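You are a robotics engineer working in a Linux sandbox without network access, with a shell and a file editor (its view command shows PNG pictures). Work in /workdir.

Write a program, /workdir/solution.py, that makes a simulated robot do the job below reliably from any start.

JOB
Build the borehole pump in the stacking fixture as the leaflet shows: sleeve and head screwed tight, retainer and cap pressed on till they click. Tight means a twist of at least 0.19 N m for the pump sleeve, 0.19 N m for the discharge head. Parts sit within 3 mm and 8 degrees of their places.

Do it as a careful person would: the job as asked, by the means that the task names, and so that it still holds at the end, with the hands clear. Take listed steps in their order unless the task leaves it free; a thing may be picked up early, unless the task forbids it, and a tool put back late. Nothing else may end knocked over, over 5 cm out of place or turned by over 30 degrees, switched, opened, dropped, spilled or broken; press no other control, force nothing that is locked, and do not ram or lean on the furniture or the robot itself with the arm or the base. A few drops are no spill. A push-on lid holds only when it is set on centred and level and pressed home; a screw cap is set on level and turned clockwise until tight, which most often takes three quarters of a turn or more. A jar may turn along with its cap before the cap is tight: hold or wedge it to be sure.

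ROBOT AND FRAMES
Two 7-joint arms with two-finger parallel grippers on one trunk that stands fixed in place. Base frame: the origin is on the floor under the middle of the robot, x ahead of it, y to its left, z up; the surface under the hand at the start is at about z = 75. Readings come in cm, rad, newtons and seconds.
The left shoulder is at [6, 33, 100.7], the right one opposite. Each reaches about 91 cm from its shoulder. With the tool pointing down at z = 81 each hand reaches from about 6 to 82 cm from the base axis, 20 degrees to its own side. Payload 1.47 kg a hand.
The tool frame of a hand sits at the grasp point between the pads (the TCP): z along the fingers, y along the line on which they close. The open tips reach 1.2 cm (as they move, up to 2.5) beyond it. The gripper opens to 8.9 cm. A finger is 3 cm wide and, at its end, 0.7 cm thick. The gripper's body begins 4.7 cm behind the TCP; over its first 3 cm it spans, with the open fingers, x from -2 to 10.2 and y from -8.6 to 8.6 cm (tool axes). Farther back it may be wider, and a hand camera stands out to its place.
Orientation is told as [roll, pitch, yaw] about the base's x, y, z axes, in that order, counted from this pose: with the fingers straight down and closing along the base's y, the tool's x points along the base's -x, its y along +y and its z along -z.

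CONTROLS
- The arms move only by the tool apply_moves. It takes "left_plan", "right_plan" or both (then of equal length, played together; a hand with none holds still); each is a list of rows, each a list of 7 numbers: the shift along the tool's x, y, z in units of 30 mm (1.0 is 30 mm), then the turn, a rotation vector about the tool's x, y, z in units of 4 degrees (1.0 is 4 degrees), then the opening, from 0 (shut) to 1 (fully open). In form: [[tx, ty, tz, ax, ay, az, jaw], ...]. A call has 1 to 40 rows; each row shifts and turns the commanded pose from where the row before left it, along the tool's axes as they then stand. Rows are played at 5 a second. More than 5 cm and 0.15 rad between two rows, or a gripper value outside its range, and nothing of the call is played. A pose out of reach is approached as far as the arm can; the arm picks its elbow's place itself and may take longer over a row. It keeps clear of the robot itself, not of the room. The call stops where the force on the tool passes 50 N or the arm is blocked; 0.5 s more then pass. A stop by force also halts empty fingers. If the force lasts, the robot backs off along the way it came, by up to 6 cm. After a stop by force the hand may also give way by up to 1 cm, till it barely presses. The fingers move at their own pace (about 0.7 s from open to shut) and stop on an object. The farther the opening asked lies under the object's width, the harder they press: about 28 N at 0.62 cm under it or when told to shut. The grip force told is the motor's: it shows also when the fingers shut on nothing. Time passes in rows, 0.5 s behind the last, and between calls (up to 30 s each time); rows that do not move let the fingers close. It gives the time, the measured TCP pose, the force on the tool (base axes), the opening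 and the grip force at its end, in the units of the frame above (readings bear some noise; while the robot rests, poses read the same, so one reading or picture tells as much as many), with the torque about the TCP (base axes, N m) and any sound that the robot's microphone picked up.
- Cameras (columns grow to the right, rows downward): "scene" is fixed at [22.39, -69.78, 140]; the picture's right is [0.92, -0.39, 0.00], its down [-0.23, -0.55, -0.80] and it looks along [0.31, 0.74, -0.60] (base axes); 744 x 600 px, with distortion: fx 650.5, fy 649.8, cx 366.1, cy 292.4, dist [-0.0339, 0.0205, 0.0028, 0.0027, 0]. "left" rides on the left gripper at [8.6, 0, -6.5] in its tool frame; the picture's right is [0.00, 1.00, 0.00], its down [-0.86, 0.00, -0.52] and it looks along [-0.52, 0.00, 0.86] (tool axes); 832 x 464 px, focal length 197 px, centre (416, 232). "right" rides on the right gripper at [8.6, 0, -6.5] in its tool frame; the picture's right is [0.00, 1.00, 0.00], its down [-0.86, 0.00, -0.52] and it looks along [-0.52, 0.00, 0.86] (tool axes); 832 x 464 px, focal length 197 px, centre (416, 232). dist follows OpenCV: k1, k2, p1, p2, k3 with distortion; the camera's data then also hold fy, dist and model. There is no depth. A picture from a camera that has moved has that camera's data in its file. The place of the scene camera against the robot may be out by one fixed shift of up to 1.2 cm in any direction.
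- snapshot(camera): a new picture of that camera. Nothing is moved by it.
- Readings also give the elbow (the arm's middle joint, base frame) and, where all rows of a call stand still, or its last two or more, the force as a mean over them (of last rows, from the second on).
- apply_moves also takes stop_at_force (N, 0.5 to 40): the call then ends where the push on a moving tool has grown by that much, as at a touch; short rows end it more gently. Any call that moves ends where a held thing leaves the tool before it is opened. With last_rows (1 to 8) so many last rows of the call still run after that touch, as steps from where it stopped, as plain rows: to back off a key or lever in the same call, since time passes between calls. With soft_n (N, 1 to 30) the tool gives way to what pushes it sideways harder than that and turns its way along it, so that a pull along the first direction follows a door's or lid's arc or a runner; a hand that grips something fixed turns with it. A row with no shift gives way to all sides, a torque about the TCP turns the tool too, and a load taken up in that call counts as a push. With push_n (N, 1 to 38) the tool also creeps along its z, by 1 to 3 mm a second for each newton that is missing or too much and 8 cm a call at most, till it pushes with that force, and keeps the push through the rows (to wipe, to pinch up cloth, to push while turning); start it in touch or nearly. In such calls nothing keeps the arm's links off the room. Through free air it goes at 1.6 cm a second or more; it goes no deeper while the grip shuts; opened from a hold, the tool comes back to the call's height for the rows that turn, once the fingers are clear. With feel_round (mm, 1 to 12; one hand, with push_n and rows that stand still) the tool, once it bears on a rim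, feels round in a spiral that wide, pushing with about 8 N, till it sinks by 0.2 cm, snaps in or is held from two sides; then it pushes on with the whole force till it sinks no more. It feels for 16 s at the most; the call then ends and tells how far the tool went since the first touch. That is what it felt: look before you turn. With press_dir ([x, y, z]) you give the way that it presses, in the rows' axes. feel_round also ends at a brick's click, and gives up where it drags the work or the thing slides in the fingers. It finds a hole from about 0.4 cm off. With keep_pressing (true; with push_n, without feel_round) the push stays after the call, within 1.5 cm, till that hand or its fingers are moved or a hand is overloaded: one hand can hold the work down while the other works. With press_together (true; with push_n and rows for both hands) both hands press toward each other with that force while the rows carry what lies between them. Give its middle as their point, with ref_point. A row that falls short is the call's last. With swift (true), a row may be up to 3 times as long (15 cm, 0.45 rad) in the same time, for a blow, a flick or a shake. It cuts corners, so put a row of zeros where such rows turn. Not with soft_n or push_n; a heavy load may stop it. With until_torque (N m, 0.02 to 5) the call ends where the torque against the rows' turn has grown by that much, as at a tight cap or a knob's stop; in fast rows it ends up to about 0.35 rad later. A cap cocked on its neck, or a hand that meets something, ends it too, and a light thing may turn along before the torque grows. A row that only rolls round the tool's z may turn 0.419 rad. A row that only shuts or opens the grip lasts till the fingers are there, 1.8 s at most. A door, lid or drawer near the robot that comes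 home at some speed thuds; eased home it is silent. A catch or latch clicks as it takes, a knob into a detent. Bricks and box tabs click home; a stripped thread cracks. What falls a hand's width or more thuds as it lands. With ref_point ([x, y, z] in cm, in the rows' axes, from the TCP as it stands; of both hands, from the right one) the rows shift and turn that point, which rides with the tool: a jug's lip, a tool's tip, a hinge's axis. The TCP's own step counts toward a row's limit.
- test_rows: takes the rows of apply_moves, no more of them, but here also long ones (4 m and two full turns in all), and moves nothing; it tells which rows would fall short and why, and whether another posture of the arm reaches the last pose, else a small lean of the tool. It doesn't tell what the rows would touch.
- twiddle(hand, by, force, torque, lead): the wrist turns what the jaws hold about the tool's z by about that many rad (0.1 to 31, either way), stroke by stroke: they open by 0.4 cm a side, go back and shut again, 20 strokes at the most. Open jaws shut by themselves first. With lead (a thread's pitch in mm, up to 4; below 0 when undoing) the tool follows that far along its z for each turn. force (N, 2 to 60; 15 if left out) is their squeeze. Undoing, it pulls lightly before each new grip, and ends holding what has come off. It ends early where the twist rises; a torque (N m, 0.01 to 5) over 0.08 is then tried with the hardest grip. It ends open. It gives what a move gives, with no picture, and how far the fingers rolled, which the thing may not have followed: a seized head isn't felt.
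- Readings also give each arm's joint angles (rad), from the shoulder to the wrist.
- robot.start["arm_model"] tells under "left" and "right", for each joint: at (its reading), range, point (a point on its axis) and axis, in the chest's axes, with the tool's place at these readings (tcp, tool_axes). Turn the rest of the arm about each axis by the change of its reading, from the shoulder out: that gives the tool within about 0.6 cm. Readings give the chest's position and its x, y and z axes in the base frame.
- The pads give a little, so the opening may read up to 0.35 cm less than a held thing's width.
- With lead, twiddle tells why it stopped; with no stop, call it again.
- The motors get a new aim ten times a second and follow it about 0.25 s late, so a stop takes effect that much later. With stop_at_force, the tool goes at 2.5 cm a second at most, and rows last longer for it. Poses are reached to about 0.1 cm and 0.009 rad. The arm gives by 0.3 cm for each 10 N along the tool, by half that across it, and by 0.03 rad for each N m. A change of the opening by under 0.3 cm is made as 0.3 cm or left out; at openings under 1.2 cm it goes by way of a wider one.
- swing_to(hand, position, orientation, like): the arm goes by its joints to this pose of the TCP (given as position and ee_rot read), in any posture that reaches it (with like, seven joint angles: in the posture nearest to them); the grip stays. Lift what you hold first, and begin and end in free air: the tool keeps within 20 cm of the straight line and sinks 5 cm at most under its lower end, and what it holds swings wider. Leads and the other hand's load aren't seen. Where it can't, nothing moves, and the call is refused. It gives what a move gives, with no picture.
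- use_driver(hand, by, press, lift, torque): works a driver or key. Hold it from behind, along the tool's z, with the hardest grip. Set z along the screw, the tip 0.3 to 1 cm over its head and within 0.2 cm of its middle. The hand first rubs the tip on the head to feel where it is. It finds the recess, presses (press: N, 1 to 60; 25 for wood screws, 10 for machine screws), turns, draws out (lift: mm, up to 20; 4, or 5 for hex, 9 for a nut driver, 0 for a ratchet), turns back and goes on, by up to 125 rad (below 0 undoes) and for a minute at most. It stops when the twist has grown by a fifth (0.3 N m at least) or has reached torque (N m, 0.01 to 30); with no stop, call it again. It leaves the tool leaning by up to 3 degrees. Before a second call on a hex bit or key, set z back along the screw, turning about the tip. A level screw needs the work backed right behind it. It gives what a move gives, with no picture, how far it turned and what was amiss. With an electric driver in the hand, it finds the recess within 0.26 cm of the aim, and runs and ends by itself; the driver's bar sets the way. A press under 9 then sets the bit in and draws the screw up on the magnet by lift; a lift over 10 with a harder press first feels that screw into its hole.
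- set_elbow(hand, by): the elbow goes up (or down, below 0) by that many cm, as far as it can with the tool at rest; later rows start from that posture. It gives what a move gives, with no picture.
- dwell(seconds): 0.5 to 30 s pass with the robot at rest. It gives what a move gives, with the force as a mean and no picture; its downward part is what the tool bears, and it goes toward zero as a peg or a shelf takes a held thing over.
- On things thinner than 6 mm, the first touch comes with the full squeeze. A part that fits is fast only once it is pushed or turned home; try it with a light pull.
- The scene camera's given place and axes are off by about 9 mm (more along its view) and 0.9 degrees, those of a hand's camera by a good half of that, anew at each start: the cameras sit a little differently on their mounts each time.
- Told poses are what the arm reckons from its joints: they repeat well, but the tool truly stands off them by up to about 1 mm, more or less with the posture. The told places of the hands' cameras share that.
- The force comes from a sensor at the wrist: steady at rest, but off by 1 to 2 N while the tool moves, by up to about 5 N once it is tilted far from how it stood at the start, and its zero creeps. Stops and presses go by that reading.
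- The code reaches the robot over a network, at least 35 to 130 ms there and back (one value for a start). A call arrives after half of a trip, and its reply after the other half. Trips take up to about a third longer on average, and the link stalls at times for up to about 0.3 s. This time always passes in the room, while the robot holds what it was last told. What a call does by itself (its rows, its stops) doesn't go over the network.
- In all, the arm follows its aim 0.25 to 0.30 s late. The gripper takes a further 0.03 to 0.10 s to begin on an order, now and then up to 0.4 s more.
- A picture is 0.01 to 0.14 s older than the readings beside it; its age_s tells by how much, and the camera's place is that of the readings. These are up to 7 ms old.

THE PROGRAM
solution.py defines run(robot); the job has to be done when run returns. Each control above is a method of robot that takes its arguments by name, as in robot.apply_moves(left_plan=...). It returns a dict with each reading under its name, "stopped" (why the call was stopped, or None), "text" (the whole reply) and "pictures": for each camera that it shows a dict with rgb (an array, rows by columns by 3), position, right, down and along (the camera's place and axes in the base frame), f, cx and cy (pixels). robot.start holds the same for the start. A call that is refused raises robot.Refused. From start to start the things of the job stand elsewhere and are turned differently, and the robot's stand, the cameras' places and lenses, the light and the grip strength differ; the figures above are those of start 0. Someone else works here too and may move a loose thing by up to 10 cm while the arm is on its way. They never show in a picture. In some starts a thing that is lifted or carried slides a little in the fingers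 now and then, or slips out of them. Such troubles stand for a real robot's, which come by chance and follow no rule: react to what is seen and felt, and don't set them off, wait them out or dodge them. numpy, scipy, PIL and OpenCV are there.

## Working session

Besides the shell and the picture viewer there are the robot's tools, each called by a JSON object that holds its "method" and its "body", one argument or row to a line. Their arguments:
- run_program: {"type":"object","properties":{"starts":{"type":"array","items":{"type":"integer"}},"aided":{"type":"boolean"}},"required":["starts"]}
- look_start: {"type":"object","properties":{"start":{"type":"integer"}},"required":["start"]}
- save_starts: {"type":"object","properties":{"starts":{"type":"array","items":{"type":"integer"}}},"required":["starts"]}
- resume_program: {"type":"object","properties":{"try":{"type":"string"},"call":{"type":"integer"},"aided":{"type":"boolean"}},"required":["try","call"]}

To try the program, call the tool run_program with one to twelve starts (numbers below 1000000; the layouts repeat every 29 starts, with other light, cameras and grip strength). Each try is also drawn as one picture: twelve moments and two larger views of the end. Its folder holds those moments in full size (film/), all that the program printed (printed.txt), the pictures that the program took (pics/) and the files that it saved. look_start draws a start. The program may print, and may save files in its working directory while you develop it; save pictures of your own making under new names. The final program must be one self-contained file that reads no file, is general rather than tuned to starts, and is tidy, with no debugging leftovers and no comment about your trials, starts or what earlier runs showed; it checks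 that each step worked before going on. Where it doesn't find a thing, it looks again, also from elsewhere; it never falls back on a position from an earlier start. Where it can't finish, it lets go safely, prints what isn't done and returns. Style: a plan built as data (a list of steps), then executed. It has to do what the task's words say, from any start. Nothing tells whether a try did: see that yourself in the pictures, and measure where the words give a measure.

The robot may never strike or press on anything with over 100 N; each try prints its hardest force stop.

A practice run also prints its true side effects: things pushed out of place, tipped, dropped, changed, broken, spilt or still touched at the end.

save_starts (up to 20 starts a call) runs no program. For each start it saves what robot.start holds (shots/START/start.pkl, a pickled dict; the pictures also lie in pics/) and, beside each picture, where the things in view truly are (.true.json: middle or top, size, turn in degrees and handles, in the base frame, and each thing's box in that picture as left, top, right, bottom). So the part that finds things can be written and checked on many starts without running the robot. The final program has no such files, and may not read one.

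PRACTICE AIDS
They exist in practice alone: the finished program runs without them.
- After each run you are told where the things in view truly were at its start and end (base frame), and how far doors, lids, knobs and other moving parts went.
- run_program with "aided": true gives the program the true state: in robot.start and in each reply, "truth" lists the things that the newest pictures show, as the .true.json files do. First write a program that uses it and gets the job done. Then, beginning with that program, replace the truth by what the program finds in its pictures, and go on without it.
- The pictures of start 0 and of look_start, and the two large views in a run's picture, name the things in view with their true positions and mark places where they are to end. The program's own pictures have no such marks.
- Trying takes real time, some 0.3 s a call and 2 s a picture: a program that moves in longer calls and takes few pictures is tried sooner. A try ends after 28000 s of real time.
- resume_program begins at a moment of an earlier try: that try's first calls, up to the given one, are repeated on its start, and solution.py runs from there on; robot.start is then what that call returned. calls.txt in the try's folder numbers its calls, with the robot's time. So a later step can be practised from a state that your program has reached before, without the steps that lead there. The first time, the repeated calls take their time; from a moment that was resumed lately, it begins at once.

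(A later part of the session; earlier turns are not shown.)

```bash
cd /workdir && cat src/a_head.py src/b_view.py src/c_survey.py
```

```text
"""Builds the borehole pump in the stacking fixture, in the order of the leaflet.

Lengths are in cm and angles in rad, unless a name or comment says otherwise.
"""
from dataclasses import dataclass, field
from functools import cached_property

import cv2
import numpy as np
from scipy import ndimage, optimize
from scipy.spatial.transform import Rotation

BENCH_Z = 75.0
UP = np.array([0.0, 0.0, 1.0])
TOOL_DOWN = np.diag([-1.0, 1.0, -1.0])
FULL_GAP = 8.9
LEAFLET_WIDTH, LEAFLET_SLANT, LEAFLET_LEAN = 42.0, 29.7, np.radians(30)
SLEEVE_RADIUS, SLEEVE_LENGTH = 2.7, 13.4


def turn(rotvec):
    return cv2.Rodrigues(np.asarray(rotvec, float))[0]


def rotvec_of(matrix):
    return Rotation.from_matrix(matrix).as_rotvec()


def heading(angle):
    angle = np.asarray(angle, float)
    return np.stack([np.cos(angle), np.sin(angle), np.zeros_like(angle)], -1)


def wrap(angle, period=2 * np.pi):
    return (angle + period / 2) % period - period / 2


def ramp(value, zero, one):
    return np.clip((value - zero) / (one - zero), 0.0, 1.0)


def tip_reach(gap):
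    """How far the fingertips reach beyond the TCP at this opening."""
    return float(np.interp(gap, [0, 2.0, 3.5, 5.3, 7.0, FULL_GAP], [2.48, 2.5, 2.42, 2.18, 1.82, 1.2]))


def box_corners(xs, ys, zs):
    return np.array([[x, y, z] for x in xs for y in ys for z in zs], float)


# ---------------------------------------------------------------- pictures

class View:
    """One picture of a hand camera, with the tool pose it was taken from."""

    def __init__(self, picture, tool_pos, tool_rot, gap, mount):
        self.rgb = picture["rgb"].astype(np.float32)
        self.told_pos = np.array(picture["position"], float)
        self.told_axes = np.array([picture[k] for k in ("right", "down", "along")], float)
        self.f, self.centre = picture["f"], np.array([picture["cx"], picture["cy"]])
        self.tool_pos, self.tool_rot, self.gap = tool_pos, tool_rot, gap
        self.mount = mount
        self.screens = []    # convex bodies that stood in the way when it was taken
        self._masks = {}

    def camera(self, mount=None):
        """Place and axes of the camera, with the error of its mount (shift, rotation vector) taken out."""
        mount = self.mount if mount is None else mount
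        return self.told_pos + mount[:3] @ self.told_axes, turn(mount[3:6]) @ self.told_axes

    def project(self, points, mount=None):
        pos, axes = self.camera(mount)
        local = (np.asarray(points, float) - pos) @ axes.T
        return self.centre - 0.5 + self.f * local[..., :2] / np.maximum(local[..., 2:], 0.5)

    def sample(self, image, pixels, outside=0.0):
        pixels = np.asarray(pixels, np.float32)
        if not pixels.size:
            return np.zeros(pixels.shape[:-1] + image.shape[2:], np.float32)
        flat = pixels.reshape(-1, pixels.shape[-2], 2) if pixels.ndim > 2 else pixels[None]
        out = cv2.remap(image, flat, None, cv2.INTER_LINEAR, borderValue=outside)
        return out.reshape(pixels.shape[:-1] + image.shape[2:])

    def paint(self, mask, points, value=0, grow=0):
        """Fills the outline of a convex body in a mask."""
        pos, axes = self.camera()
        if ((points - pos) @ axes[2]).max() < 1:
            return
        hull = cv2.convexHull(np.clip(self.project(points), -4000, 4000).round().astype(np.int32))
        cv2.fillConvexPoly(mask, hull, value)
        if grow:
            cv2.polylines(mask, [hull], True, value, 2 * grow + 1)

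    def free_mask(self, grow):
        """1 where the picture is not covered by the hand itself."""
        key = (grow, self.mount.tobytes())
        if key in self._masks:
            return self._masks[key]
        mask = self._masks[key] = np.ones(self.rgb.shape[:2], np.float32)
        mask[:3], mask[-3:], mask[:, :3], mask[:, -3:] = 0, 0, 0, 0
        half, tip = self.gap / 2, tip_reach(self.gap)
        bodies = [box_corners((-2.3, 2.3), (-5.2, 5.2), (-8, -4.5))]
        for side in (-1, 1):
            pad = box_corners((-1.5, 1.5), (side * half, side * (half + 0.7)), (tip - 3.9, tip))
            back = box_corners((-1.0, 1.0), (side * (half + 1.4),), (tip - 3.9, tip - 0.9))
            link = box_corners((-1.4, 1.4), (side * half, side * (half + 1.8)), (tip - 4.8, tip - 3.8))
            root = box_corners((-1.4, 1.4), (side * 1.4, side * (half + 4.8)), (-6.5, -4.8))
            bodies += [np.vstack([pad, back]), np.vstack([link, root])]
        for body in bodies:
            self.paint(mask, self.tool_pos + body @ self.tool_rot.T, 0, grow)
        return mask

    def worth(self, points):
        """How well this view shows these points: more when they are near and nothing hides them."""
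        return self.sample(self.free_mask(4), self.project(points)).mean() ** 3 \
            / np.linalg.norm(points.mean(0) - self.camera()[0])

    @cached_property
    def slopes(self):
        smooth = cv2.GaussianBlur(self.rgb, (0, 0), 0.6)
        return [cv2.Scharr(smooth, cv2.CV_32F, dx, 1 - dx, scale=1 / 32) for dx in (1, 0)]

    @cached_property
    def colours(self):
        """How much each pixel belongs to each colour class, from 0 to 1."""
        red, green, blue = cv2.split(cv2.GaussianBlur(self.rgb, (0, 0), 0.6))
        on_bench = (blue > 1.8 * red + 15) & (blue > green)
        unit = np.median(blue[on_bench]) if on_bench.sum() > 2000 else 115.0
        value = np.maximum(np.maximum(red, green), blue) / unit
        cool = (blue - red) / (blue + red + 20)
        leafy = (green - red) / (green + red + 20)
        bluish = (blue - green) / (blue + green + 20)
        neutral = ramp(cool, 0.32, 0.2) * ramp(cool, -0.26, -0.17) * ramp(leafy, 0.3, 0.2)
        classes = {
            "bench": ramp(cool, 0.2, 0.34) * ramp(bluish, -0.1, 0.0),
            "red": ramp(leafy, -0.22, -0.34),
            "green": ramp(leafy, 0.12, 0.26) * ramp(bluish, -0.04, -0.14),
            "yellow": ramp(bluish, -0.17, -0.28) * ramp(leafy, 0.16, 0.06) * ramp(leafy, -0.32, -0.22),
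            "wood": ramp(cool, -0.06, -0.15) * ramp(bluish, -0.33, -0.24) * ramp(leafy, -0.3, -0.2)
            * ramp(leafy, -0.01, -0.06) * ramp(value, 1.8, 1.5),
            "black": ramp(value, 0.58, 0.42) * ramp(cool, 0.36, 0.22) * ramp(cool, -0.3, -0.18),
            "grey": ramp(cool, 0.36, 0.24) * ramp(cool, -0.16, -0.08) * ramp(value, 0.3, 0.45)
            * ramp(value, 1.45, 1.1),
            "steel": neutral * ramp(value, 0.35, 0.6),
            "white": neutral * ramp(value, 0.7, 1.1),
        }
        return {name: share.astype(np.float32) for name, share in classes.items()}


# ---------------------------------------------------------------- finding things on the bench

@dataclass
class Leaflet:
    """The leaning leaflet: the middle of its foot, and the heading along which it leans back."""
    foot: np.ndarray
    yaw: float

    def points(self, across, up):
        back, side = heading(self.yaw), heading(self.yaw + np.pi / 2)
        slant = back * np.sin(LEAFLET_LEAN) + UP * np.cos(LEAFLET_LEAN)
        return self.foot + np.multiply.outer(across, side) + np.multiply.outer(up, slant)

    def corners(self):
        half = LEAFLET_WIDTH / 2
        face = self.points(np.array([-half, half, -half, half]), np.array([0, 0, LEAFLET_SLANT, LEAFLET_SLANT]))
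        return np.vstack([face, face[:2] + 19 * heading(self.yaw)])


def find_leaflet(views):
    """Fits the white sheet's lower and side edges. Returns the leaflet and the share of them that was found."""
    half = LEAFLET_WIDTH / 2
    across, up = np.linspace(-half + 1, half - 1, 21), np.linspace(1, 22, 10)
    layers = [(v, v.colours["white"], v.free_mask(14)) for v in views]

    def score(poses, step):
        inner, outer = [], []
        for x, y, yaw in poses:
            sheet = Leaflet(np.array([x, y, BENCH_Z + 0.2]), yaw)
            for store, d in ((inner, step), (outer, -step)):
                store.append(np.vstack([sheet.points(across, np.full(21, d)),
                                        sheet.points(np.full(10, half - d), up),
                                        sheet.points(np.full(10, d - half), up)]))
        total, count = 0.0, 8.0
        for view, white, free in layers:
            a, b = view.project(np.array(inner)), view.project(np.array(outer))
            seen = view.sample(free, a) * view.sample(free, b)
            total = total + ((view.sample(white, a) - view.sample(white, b)) * seen).sum(1)
            count = count + seen.sum(1)
        return total / count

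    def grid(centre, spans, steps):
        axes = [c + np.arange(-s, s + 1e-6, d) for c, s, d in zip(centre, spans, steps)]
        return np.stack(np.meshgrid(*axes), -1).reshape(-1, 3)

    best = np.array([68.0, 0.0, 0.0])
    for spans, steps, step in (((26, 36, 0.3), (2, 3, 0.1), 2.0), ((2.4, 3.2, 0.1), (0.6, 0.8, 0.025), 0.9),
                               ((0.6, 0.8, 0.025), (0.2, 0.2, 0.008), 0.5)):
        poses = grid(best, spans, steps)
        scores = score(poses, step)
        best = poses[scores.argmax()]
    return Leaflet(np.array([best[0], best[1], BENCH_Z + 0.2]), best[2]), scores.max()


def ring(radius, z, count=12):
    return radius * heading(np.arange(count) * 2 * np.pi / count) + z * UP


def outline_pairs(low, high):
    """Pairs of points around a body of which at least one shows what lies beside it, from any side."""
    return np.stack([low, high], 1)


def round_pattern(inside, outside):
    """inside: (colour, radius, height) rings that show that colour; outside: (radius, height) of foot and top."""
    rings = [(colour, ring(r, z)) for colour, r, z in inside]
    return rings, outline_pairs(ring(*outside[0]), ring(*outside[1]))


def sleeve_pattern(yaw):
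    along, side = heading(yaw), heading(yaw + np.pi / 2)
    grid = np.array([a * along + b * side for a in np.linspace(-6, 6, 7) for b in (-1.9, 0, 1.9)])
    edge = np.array([a * along + b * side for a in np.linspace(-5, 5, 5) for b in (-3.6, 3.6)]
                    + [a * along + b * side for a in (-7.6, 7.6) for b in (-1, 0, 1)])
    return [("steel", grid + 2.7 * UP), ("white", grid[1::3] + 4.5 * UP)], outline_pairs(edge + UP, edge + 4.4 * UP)


def fixture_pattern():
    grid = box_corners(np.linspace(-4.7, 4.7, 6), np.linspace(-5.7, 5.7, 7), [1.0])
    edge = np.vstack([box_corners((-6.4, 6.4), np.linspace(-5, 5, 5), [0]),
                      box_corners(np.linspace(-4, 4, 5), (-7.4, 7.4), [0])])
    return [("grey", grid)], outline_pairs(edge, edge + UP)


PATTERNS = {
    "cap": round_pattern([("red", 0.6, 1.3), ("red", 1.7, 0.8)], [(2.8, 0), (2.8, 1.3)]),
    "retainer": round_pattern([("green", 1.1, 1.8), ("green", 1.45, 1.3)], [(2.2, 0.4), (2.4, 1.8)]),
    "bearing": round_pattern([("yellow", 2.2, 0.7), ("yellow", 2.2, 1.1), ("yellow", 0.7, 1.4)],
                             [(3.0, 0), (3.0, 1.3)]),
    "head": round_pattern([("yellow", 1.7, 5.0), ("yellow", 1.7, 4.0), ("yellow", 2.4, 2.8)], [(3.4, 1.5), (2.7, 5)]),
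    "shaft": round_pattern([("wood", 1.4, 2.2), ("wood", 1.8, 1.0), ("wood", 2.6, 0.6)], [(4.6, 0), (4.6, 0.6)]),
    "diffuser": round_pattern([("black", 1.3, 2.3), ("black", 2.0, 2.3), ("black", 2.0, 0.8)], [(3.0, 0), (3.0, 2.4)]),
    "housing": round_pattern([("white", 1.5, 5.6), ("white", 2.0, 5.6), ("steel", 2.4, 4.4), ("steel", 2.2, 2.4)],
                             [(3.4, 1.2), (3.4, 5.2)]),
    "sleeve": round_pattern([("steel", 2.2, z) for z in (2, 6, 10, 13)], [(3.3, 0), (3.5, 13)]),
    "impeller": round_pattern([("white", 1.6, 0.9), ("white", 1.35, 0.9), ("steel", 0.7, 2.0)], [(2.6, 0), (2.6, 1)]),
    "poppet": round_pattern([("white", 0.9, 0.9), ("white", 0.3, 2.2), ("white", 0.3, 3.4)], [(1.85, 0.8), (1.2, 3.7)]),
}
SURROUND = {"cap": "red", "retainer": "green", "bearing": "yellow", "head": "yellow", "shaft": "wood",
            "diffuser": "black"}


class Finder:
    """Matches the parts' patterns against some views, on a grid of places over the bench."""
    CELL = 0.4

    def __init__(self, views, low, high, screens=()):
        self.views, self.pad = views, int(9 / self.CELL)
        self.xs, self.ys = (np.arange(low[i] - 9, high[i] + 9, self.CELL) for i in (0, 1))
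        self.plane = np.stack(np.meshgrid(self.xs, self.ys, [BENCH_Z], indexing="ij"), -1)[:, :, 0]
        self.free = [v.free_mask(4 if v.mount.any() else 14).copy() for v in views]
        self.taken = [np.zeros_like(f) for f in self.free]
        for view, free in zip(views, self.free):
            for screen in list(screens) + view.screens:
                view.paint(free, screen, 0, 1)
        self.layers = {}

    def explain(self, *bodies):
        """Marks convex bodies as known, so that their pixels count for no other part."""
        for view, taken in zip(self.views, self.taken):
            for body in bodies:
                view.paint(taken, body, 1, 1)
        self.layers = {}

    def layer(self, index, colour, point):
        """What the view shows at this offset from each place of the grid."""
        key = (index, colour, round(point[2], 2))
        if key not in self.layers:
            view, free, taken = self.views[index], self.free[index], self.taken[index]
            if colour == "seen":
                image = free * (1 - 0.6 * taken)
            elif colour == "thing":
                image = free * (1 - taken) * (1 - view.colours["bench"]) * (1 - view.colours["black"])
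            else:
                image = free * (1 - taken) * view.colours[colour]
            self.layers[key] = view.sample(image, view.project(self.plane + point[2] * UP))
        i, j = self.pad + int(round(point[0] / self.CELL)), self.pad + int(round(point[1] / self.CELL))
        return self.layers[key][i:i + len(self.xs) - 2 * self.pad, j:j + len(self.ys) - 2 * self.pad]

    def scores(self, pattern, surround="thing"):
        rings, pairs = pattern
        total, weights = 0.0, 0.02
        for index, view in enumerate(self.views):
            shown = np.mean([np.mean([self.layer(index, c, p) for p in points], 0) for c, points in rings], 0)
            seen = np.mean([np.mean([self.layer(index, "seen", p) for p in points[::2]], 0) for _, points in rings], 0)
            beside = np.mean([np.minimum(self.layer(index, surround, a), self.layer(index, surround, b))
                              for a, b in pairs], 0)
            sight = self.plane[self.pad:-self.pad, self.pad:-self.pad] - view.camera()[0]
            steep = (sight[..., 2] ** 2 / (sight ** 2).sum(-1)) ** 1.5
            weight = steep * ramp(seen, 0.3, 1.0) ** 2
            total = total + weight * (shown / np.maximum(seen, 0.3) - beside)
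            weights = weights + weight
        return total / weights

    def peaks(self, scores, count, apart=3.5):
        """The best places of a score map, as (position, score)."""
        scores, found = ndimage.gaussian_filter(scores, 0.6), []
        places = self.plane[self.pad:-self.pad, self.pad:-self.pad]
        for _ in range(count):
            best = np.unravel_index(scores.argmax(), scores.shape)
            found.append((places[best].copy(), float(scores[best])))
            scores[np.linalg.norm(places - places[best], axis=-1) < apart] = -1
        return found

    def find(self, kind, count=1):
        """The best matches of a kind of part, as (place on the bench, score, heading if it lies or else None)."""
        pattern = fixture_pattern() if kind == "fixture" else PATTERNS[kind]
        surround = "grey" if kind == "fixture" else SURROUND.get(kind, "thing")
        found = [peak + (None,) for peak in self.peaks(self.scores(pattern, surround), count)]
        if kind == "sleeve":
            yaws = np.radians(np.arange(0, 180, 7.5))
            scores = np.array([self.scores(sleeve_pattern(yaw)) for yaw in yaws])
            for place, score in self.peaks(scores.max(0), count, 6.0):
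                i, j = np.round((place - self.plane[self.pad, self.pad])[:2] / self.CELL).astype(int)
                found.append((place, score, yaws[scores[:, i, j].argmax()]))
        return found
```

```bash
cd /workdir && cat src/d_fit.py src/d_shapes.py src/e_parts.py
```

```text
# ---------------------------------------------------------------- fitting edge models

@dataclass
class Shape:
    """A body about its z axis, with z = 0 at its foot."""
    rings: list                                    # solid rings: inner radius, outer radius, bottom, top
    circles: list = field(default_factory=list)    # edges: radius, height
    walls: list = field(default_factory=list)      # outlines of cylinders: radius, bottom, top
    lines: list = field(default_factory=list)      # straight edges: two ends
    boxes: list = field(default_factory=list)      # solid boxes: low corner, high corner

    def hides(self, points, eye):
        """Whether the body lies between each point and the eye."""
        ways = eye - points
        ways /= np.linalg.norm(ways, axis=1, keepdims=True)
        probes = points[:, None] + ways[:, None] * np.r_[0.12:1:0.12, 1:7:0.3, 7:14:0.7][:, None]
        radius, z = np.hypot(probes[..., 0], probes[..., 1]), probes[..., 2]
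        hidden = np.zeros(radius.shape, bool)
        for inner, outer, bottom, top in self.rings:
            hidden |= (radius > inner + 0.04 * (inner > 0)) & (radius < outer - 0.04) & (z > bottom + 0.04) \
                & (z < top - 0.04)
        for low, high in self.boxes:
            hidden |= np.all((probes > np.add(low, 0.04)) & (probes < np.subtract(high, 0.04)), -1)
        return hidden.any(1)

    def edges(self, eye):
        """Points and tangents of the edges that can be seen from the eye."""
        points, tangents, segments = [], [], list(self.lines)
        for radius, z in self.circles:
            angles = np.linspace(0, 2 * np.pi, 2 * int(radius * 14 + 4), endpoint=False) + np.arctan2(eye[1], eye[0])
            points.append(radius * heading(angles) + z * UP)
            tangents.append(heading(angles + np.pi / 2))
        for radius, bottom, top in self.walls:
            for side in (-1, 1):
                angle = np.arctan2(eye[1], eye[0]) + side * np.arccos(min(radius / np.hypot(*eye[:2]), 1))
                segments.append((radius * heading(angle) + bottom * UP, radius * heading(angle) + top * UP))
        for a, b in segments:
            way = np.subtract(b, a)
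            count = int(np.linalg.norm(way) / 0.28) + 1
            points.append(a + np.outer((np.arange(count) + 1) / (count + 1), way))
            tangents.append(np.tile(way / np.linalg.norm(way), (count, 1)))
        points, tangents = np.vstack(points), np.vstack(tangents)
        shown = ~self.hides(points, eye)
        return points[shown], tangents[shown]


def polygon(corners):
    return list(zip(corners, np.roll(corners, 1, 0)))


def hexagon(across_flats, z):
    """Edges of a hexagon with flats facing along x."""
    return polygon(across_flats / np.sqrt(3) * heading(np.radians(np.arange(30, 390, 60))) + z * UP)


def rectangle(x, y, z):
    return polygon(np.array([[x, y, z], [-x, y, z], [-x, -y, z], [x, -y, z]]))


class Sighting:
    """The edges of a body in one view: where the model puts them, and where the picture has them."""

    def __init__(self, view, body, blockers=(), reach=0):
        self.view = view
        eye = view.camera()[0]
        local, tangents = body.shape.edges(body.local(eye))
        points = body.pos + local @ body.rot.T
        pixels = view.project(points)
        along = view.project(points + 0.02 * tangents @ body.rot.T) - pixels
        lengths = np.linalg.norm(along, axis=1)
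        keep = (view.sample(view.free_mask(2 if view.mount.any() else 12), pixels) > 0.99) & (lengths > 1e-3)
        for other in blockers:
            keep &= ~other.shape.hides(other.local(points), other.local(eye))
        self.share = keep.sum() / max(len(keep), 1)
        self.local, pixels, along = local[keep], pixels[keep], along[keep] / lengths[keep, None]
        self.normals = np.stack([-along[:, 1], along[:, 0]], 1)
        self.found, self.weights = pixels, np.zeros(len(pixels))
        if len(pixels) > 5:
            self.trace(pixels + self.best_shift(pixels, reach) if reach else pixels, along)

    def strength(self, pixels):
        """The colour contrast across each edge point, from 0 to 1."""
        dx, dy = (self.view.sample(slope, pixels, (0, 0, 0)) for slope in self.view.slopes)
        across = np.linalg.norm(dx * self.normals[:, :1] + dy * self.normals[:, 1:], axis=-1)
        total = np.sqrt((dx ** 2 + dy ** 2).sum(-1)) + 1.5
        return across / (across + 6) * (across / total) ** 3

    def best_shift(self, pixels, reach):
        steps = np.arange(-reach, reach + 0.1)
        shifts = np.stack(np.meshgrid(steps, steps), -1).reshape(-1, 2)
        scores = self.strength(pixels + shifts[:, None]).mean(1)
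        return shifts[(scores * (1 - 0.06 * (shifts ** 2).sum(1) / reach ** 2)).argmax()]

    def trace(self, pixels, along):
        offsets = np.arange(-2.5, 2.51, 0.25)
        line = pixels + offsets[:, None, None] * self.normals
        contrast = 0
        for side in (-0.8, 0, 0.8):
            dx, dy = (self.view.sample(slope, line + side * along, (0, 0, 0)) for slope in self.view.slopes)
            contrast = contrast + dx * self.normals[:, :1] + dy * self.normals[:, 1:]
        contrast = ndimage.gaussian_filter1d(np.linalg.norm(contrast / 3, axis=-1), 1.6, axis=0, mode="nearest")
        is_peak = (contrast[1:-1] >= contrast[:-2]) & (contrast[1:-1] > contrast[2:])
        best = (is_peak * contrast[1:-1] * np.exp(-offsets[1:-1, None] ** 2 / 4)).argmax(0)
        index = np.arange(len(pixels))
        before, peak, after = contrast[best, index], contrast[best + 1, index], contrast[best + 2, index]
        fine = np.clip((after - before) / np.maximum(4 * peak - 2 * before - 2 * after, 1e-6), -0.5, 0.5)
        self.found = pixels + (offsets[best + 1] + 0.25 * fine)[:, None] * self.normals
        self.weights = is_peak[best, index] * ramp(peak, 1.5, 9)

    def misses(self, body, mount=None):
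        pixels = self.view.project(body.pos + self.local @ body.rot.T, mount)
        return ((pixels - self.found) * self.normals).sum(1)

    def support(self, body):
        """The share of the visible edges that the picture bears out."""
        if len(self.local) <= 5:
            return 0.0
        return float(np.mean((np.abs(self.misses(body)) < 1.0) * ramp(self.weights, 0, 0.4)))


def robust(misses, weights):
    return np.sign(misses) * np.sqrt(weights * np.log1p((misses / 0.5) ** 2)) * 0.5


def fit(body, views, spreads, reach=6, blockers=(), axes=np.eye(3), pivot=None):
    """Moves a body onto its edges in the views.

    spreads: how far it is expected to be off, as shifts along and turns about the given axes; 0 where it is fixed.
    Returns the moved body and the share of its edges that the pictures bear out.
    """
    spreads = np.asarray(spreads, float)
    basis = np.kron(np.eye(2), axes) * spreads
    if pivot is not None:
        basis[:3] += np.cross(basis[3:].T, body.pos - pivot).T
    basis = basis[:, spreads > 0]
    amounts, moved = np.zeros(basis.shape[1]), body
    for search in (reach, 0, 0):
        sightings = [Sighting(view, moved, blockers, search) for view in views]

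        def residuals(x):
            trial = body.moved(basis @ x)
            if search:
                return np.concatenate([s.misses(trial) * np.sqrt(s.weights) * 0.5 for s in sightings] + [0.5 * x])
            return np.concatenate([robust(s.misses(trial), s.weights) for s in sightings] + [0.7 * x])

        amounts = optimize.least_squares(residuals, amounts, diff_step=None, max_nfev=20).x
        moved = body.moved(basis @ amounts)
    counts = [len(s.local) + 1e-6 for s in sightings]
    return moved, float(np.average([s.support(moved) for s in sightings], weights=counts))


def calibrate(mount, fixture, views):
    """Finds the error of a hand camera's mount, and the fixture's place as that arm reckons it."""
    spreads = np.array([0.5, 0.5, 0.5, 0.01, 0.01, 0.01])
    free = np.eye(6)[:, [0, 1, 5]]
    state, moved = np.r_[mount, 0, 0, 0], fixture
    for search in (16, 8, 3, 0, 0):
        sightings = [Sighting(view, moved, (), search) for view in views]

        def residuals(x):
            trial = fixture.moved(free @ x[6:])
            misses = [s.misses(trial, x[:6]) * (0.25 if search else 1) for s in sightings]
            return np.concatenate([robust(m, s.weights) for m, s in zip(misses, sightings)] + [x[:6] / spreads])

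        state = optimize.least_squares(residuals, state, x_scale=np.r_[spreads, 1, 1, 0.05], max_nfev=30).x
        mount[:], moved = state[:6], fixture.moved(free @ state[6:])
    return moved, min(s.support(moved) for s in sightings)


SHAPES = {
    "fixture": Shape([(2.6, 3.8, 1, 2.2)], [(3.78, 2.17), (3.8, 1.0)], [(3.8, 1, 2.2)],
                     rectangle(5.5, 6.5, 1.0) + rectangle(5.5, 6.5, 0.0) + hexagon(4.48, 2.2),
                     [((-5.5, -6.5, 0), (5.5, 6.5, 1))]),
    "housing": Shape([(0, 2.8, 1.2, 3.0), (1.0, 2.8, 3.0, 4.5), (1.0, 2.45, 4.4, 5.45), (1.1, 2.28, 5.3, 5.6)],
                     [(2.8, 1.21), (2.81, 4.5), (2.28, 5.59), (1.09, 5.59)], [(2.79, 1.2, 4.5)]),
    "housing foot": Shape([(0, 1.95, 0, 1.2), (0, 2.8, 1.2, 4.5)],
                          lines=hexagon(4.0, 0.0) + [(a, a + 1.2 * UP) for a, _ in hexagon(4.0, 0.0)]),
    "impeller": Shape([(0, 2, 0.05, 0.2), (1.2, 2, 0.85, 1), (0.6, 0.8, 0, 2.36)],
                      [(2.02, 0.08), (2.02, 0.98), (1.19, 1.02), (0.8, 2.35)], [(0.81, 1, 2.3)]),
    "diffuser": Shape([(2.15, 2.39, 0.03, 2.38), (0.85, 2.39, 1.8, 2.0)],
                      [(2.38, 0.04), (2.39, 2.36), (0.83, 2.0)], [(2.38, 0, 2.4)]),
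    "bearing": Shape([(2.05, 2.4, 0.03, 1.16), (0.43, 0.9, 0, 1.6)],
                     [(2.41, 0.05), (2.41, 1.14), (2.04, 1.22), (0.91, 1.6), (0.42, 1.61)], [(2.41, 0, 1.2)]),
    "poppet": Shape([(0, 1.1, 0.03, 0.55), (0, 1.38, 0.55, 0.95), (0, 0.6, 0.1, 3.57)],
                    [(1.39, 0.95), (1.39, 0.55), (1.11, 0.05), (0.5, 3.66)], [(0.61, 1.0, 3.5)]),
    "retainer": Shape([(0.65, 1.4, 0.03, 0.65), (0.65, 1.8, 0.62, 1.78)],
                      [(1.81, 0.63), (1.8, 1.75), (0.63, 1.81), (1.41, 0.05)], [(1.8, 0.6, 1.75)]),
    "head": Shape([(1.5, 2.4, 0.12, 1.6), (1.0, 2.78, 1.55, 2.78), (1.45, 2.0, 2.7, 4.97)],
                  [(2.77, 1.55), (2.8, 2.77), (2.0, 4.97), (1.45, 4.96), (2.42, 0.14)],
                  [(1.99, 2.8, 4.95), (2.79, 1.6, 2.75)]),
    "block": Shape([(0.95, 1.9, 0, 2.4), (0, 3.0, 0, 0.6)]),
    "cap": Shape([(0, 2.15, 0.05, 1.28)], [(2.17, 0.06), (2.16, 1.27)], [(2.17, 0.05, 1.25)]),
    "sleeve": Shape([(2.5, 2.7, 0, 13.4)], [(2.7, 0), (2.7, 13.4), (2.5, 13.4)], [(2.7, 0, 13.4)]),
    "shaft": Shape([(0, 0.9, 0, 2.5), (0, 0.55, 0, 12.2), (0, 0.4, 0, 13.68)], [(0.9, 2.5), (0.9, 0.05), (0.38, 13.68)],
                   [(0.58, 2.7, 12.0), (0.4, 12.3, 13.6), (0.9, 0.1, 2.4)]),
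}


def bore_angle(body, views):
    """The heading of a flat of an impeller's hexagonal bore."""
    angles = np.arange(72) * np.pi / 36
    points = body.pos + (np.linspace(0.52, 0.68, 5)[:, None, None] * heading(angles) + 2.4 * UP) @ body.rot.T
    wave = sum((v.sample(v.rgb, v.project(points)).sum((0, 2)) * np.exp(6j * angles)).sum() for v in views)
    return np.angle(wave) / 6


def foot_angle(body, views):
    """The heading of a flat of the housing's hexagonal foot, and how clearly it stands out."""
    angles = np.radians(np.arange(0, 60, 1.5))
    scores = np.zeros(len(angles))
    for view in views:
        for i, angle in enumerate(angles):
            trial = Part("housing foot", body.pos, body.rot @ turn(angle * UP))
            sighting = Sighting(view, trial)
            scores[i] += sighting.strength(view.project(trial.pos + sighting.local @ trial.rot.T)).sum()
    scores = ndimage.gaussian_filter1d(scores, 1.0, mode="wrap")
    return angles[scores.argmax()], scores.max() / max(np.median(scores), 1e-6)



# ---------------------------------------------------------------- the parts

@dataclass(frozen=True)
class Kind:
    """A kind of part: how it is held, and its outline as convex pieces of (radius, height) from the foot up."""
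    width: float    # between the pads
    low: float      # height over its foot at which the fingertips end
    pieces: tuple

    @cached_property
    def height(self):
        return max(z for piece in self.pieces for _, z in piece)

    @cached_property
    def radius(self):
        return max(r for piece in self.pieces for r, _ in piece)

    @cached_property
    def surface(self):
        points = []
        for piece in self.pieces:
            outline = [(0, piece[0][1]), *piece, (0, piece[-1][1])]
            for (r0, z0), (r1, z1) in zip(outline, outline[1:]):
                for share in np.linspace(0, 1, int(np.hypot(r1 - r0, z1 - z0) / 0.9) + 2)[1:]:
                    radius = r0 + share * (r1 - r0)
                    points.append(ring(radius, z0 + share * (z1 - z0), int(radius * 7) + 4))
        return np.vstack(points)


KINDS = {
    "housing": Kind(5.55, 2.0, ([(2.3, 0), (2.8, 1.2), (2.8, 4.5), (2.4, 5.6)],)),
    "shaft": Kind(1.05, 9.6, ([(0.9, 0), (0.9, 2.5)], [(0.6, 2.5), (0.6, 12.2), (0.4, 13.8)])),
    "impeller": Kind(1.56, 1.2, ([(2.0, 0), (2.0, 1.0)], [(0.8, 1.0), (0.8, 2.4)])),
    "diffuser": Kind(4.8, 0.45, ([(2.4, 0), (2.4, 2.4)],)),
    "bearing": Kind(4.71, 0.25, ([(2.4, 0), (2.4, 1.2), (0.9, 1.6)],)),
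    "sleeve": Kind(5.35, 8.5, ([(SLEEVE_RADIUS, 0), (SLEEVE_RADIUS, SLEEVE_LENGTH)],)),
    "head": Kind(3.96, 3.05, ([(2.45, 0), (2.8, 1.55), (2.8, 2.8)], [(2.0, 2.8), (2.0, 5.0)])),
    "poppet": Kind(1.2, 2.7, ([(1.1, 0), (1.4, 0.55), (1.4, 0.95)], [(0.6, 0.95), (0.6, 3.7)])),
    "retainer": Kind(3.55, 0.85, ([(1.4, 0), (1.8, 0.6), (1.8, 1.8)],)),
    "cap": Kind(4.23, 0.3, ([(2.15, 0), (2.15, 1.3)],)),
    "fixture": Kind(0, 0, ([(3.8, 1.0), (3.8, 2.2)],)),
    "block": Kind(0, 0, ([(4.2, 0), (4.2, 0.6)], [(1.9, 0.6), (1.9, 2.4)])),
}
SHAFT_IN_BLOCK = 0.6


@dataclass(eq=False)
class Part:
    """A part at a pose: the middle of its foot and its axes."""
    kind: str
    pos: np.ndarray
    rot: np.ndarray = field(default_factory=lambda: np.eye(3))

    @classmethod
    def lying(cls, kind, spot, yaw):
        """A part on its side, with its middle over a spot of the bench."""
        size = KINDS[kind]
        return cls(kind, spot + size.radius * UP - size.height / 2 * heading(yaw),
                   turn(yaw * UP) @ turn([0, np.pi / 2, 0]))

    @property
    def shape(self):
        return SHAPES[self.kind]

    @property
    def upright(self):
        return self.rot[2, 2] > 0.9

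    @property
    def middle(self):
        return self.world(KINDS[self.kind].height / 2 * UP)

    def local(self, points):
        return (points - self.pos) @ self.rot

    def world(self, points):
        return self.pos + np.asarray(points, float) @ self.rot.T

    def moved(self, change):
        return Part(self.kind, self.pos + change[:3], turn(change[3:6]) @ self.rot)

    def reversed(self):
        return Part(self.kind, self.world(KINDS[self.kind].height * UP), self.rot @ turn([0, np.pi, 0]))

    def surface(self):
        return self.world(KINDS[self.kind].surface)

    def hulls(self):
        return [self.world(np.vstack([ring(r, z) for r, z in piece])) for piece in KINDS[self.kind].pieces]

    def boxes(self):
        size = KINDS[self.kind]
        heights = np.linspace(0, size.height, int(size.height / 2) + 2)
        slices = [self.world(np.vstack([ring(size.radius, a), ring(size.radius, b)]))
                  for a, b in zip(heights, heights[1:])]
        return np.array([(points.min(0), points.max(0)) for points in slices])

    def grasp(self, spin, lean):
        """The tool's pose that holds this part, leant against the part's axis and spun about it."""
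        size, rot = KINDS[self.kind], attitude(spin, lean)
        if self.upright:
            along, depth = -np.sign(rot[2, 0]) * min(0.5, abs(lean)), 0.0
        else:
            along, depth = 0.0, min(1.8, size.radius - 0.9)
        height = size.low + (1.5 - abs(along)) * abs(np.sin(lean)) + depth * np.cos(lean)
        return self.world(height * UP - rot @ [along, 0, tip_reach(size.width) - depth]), self.rot @ rot
```

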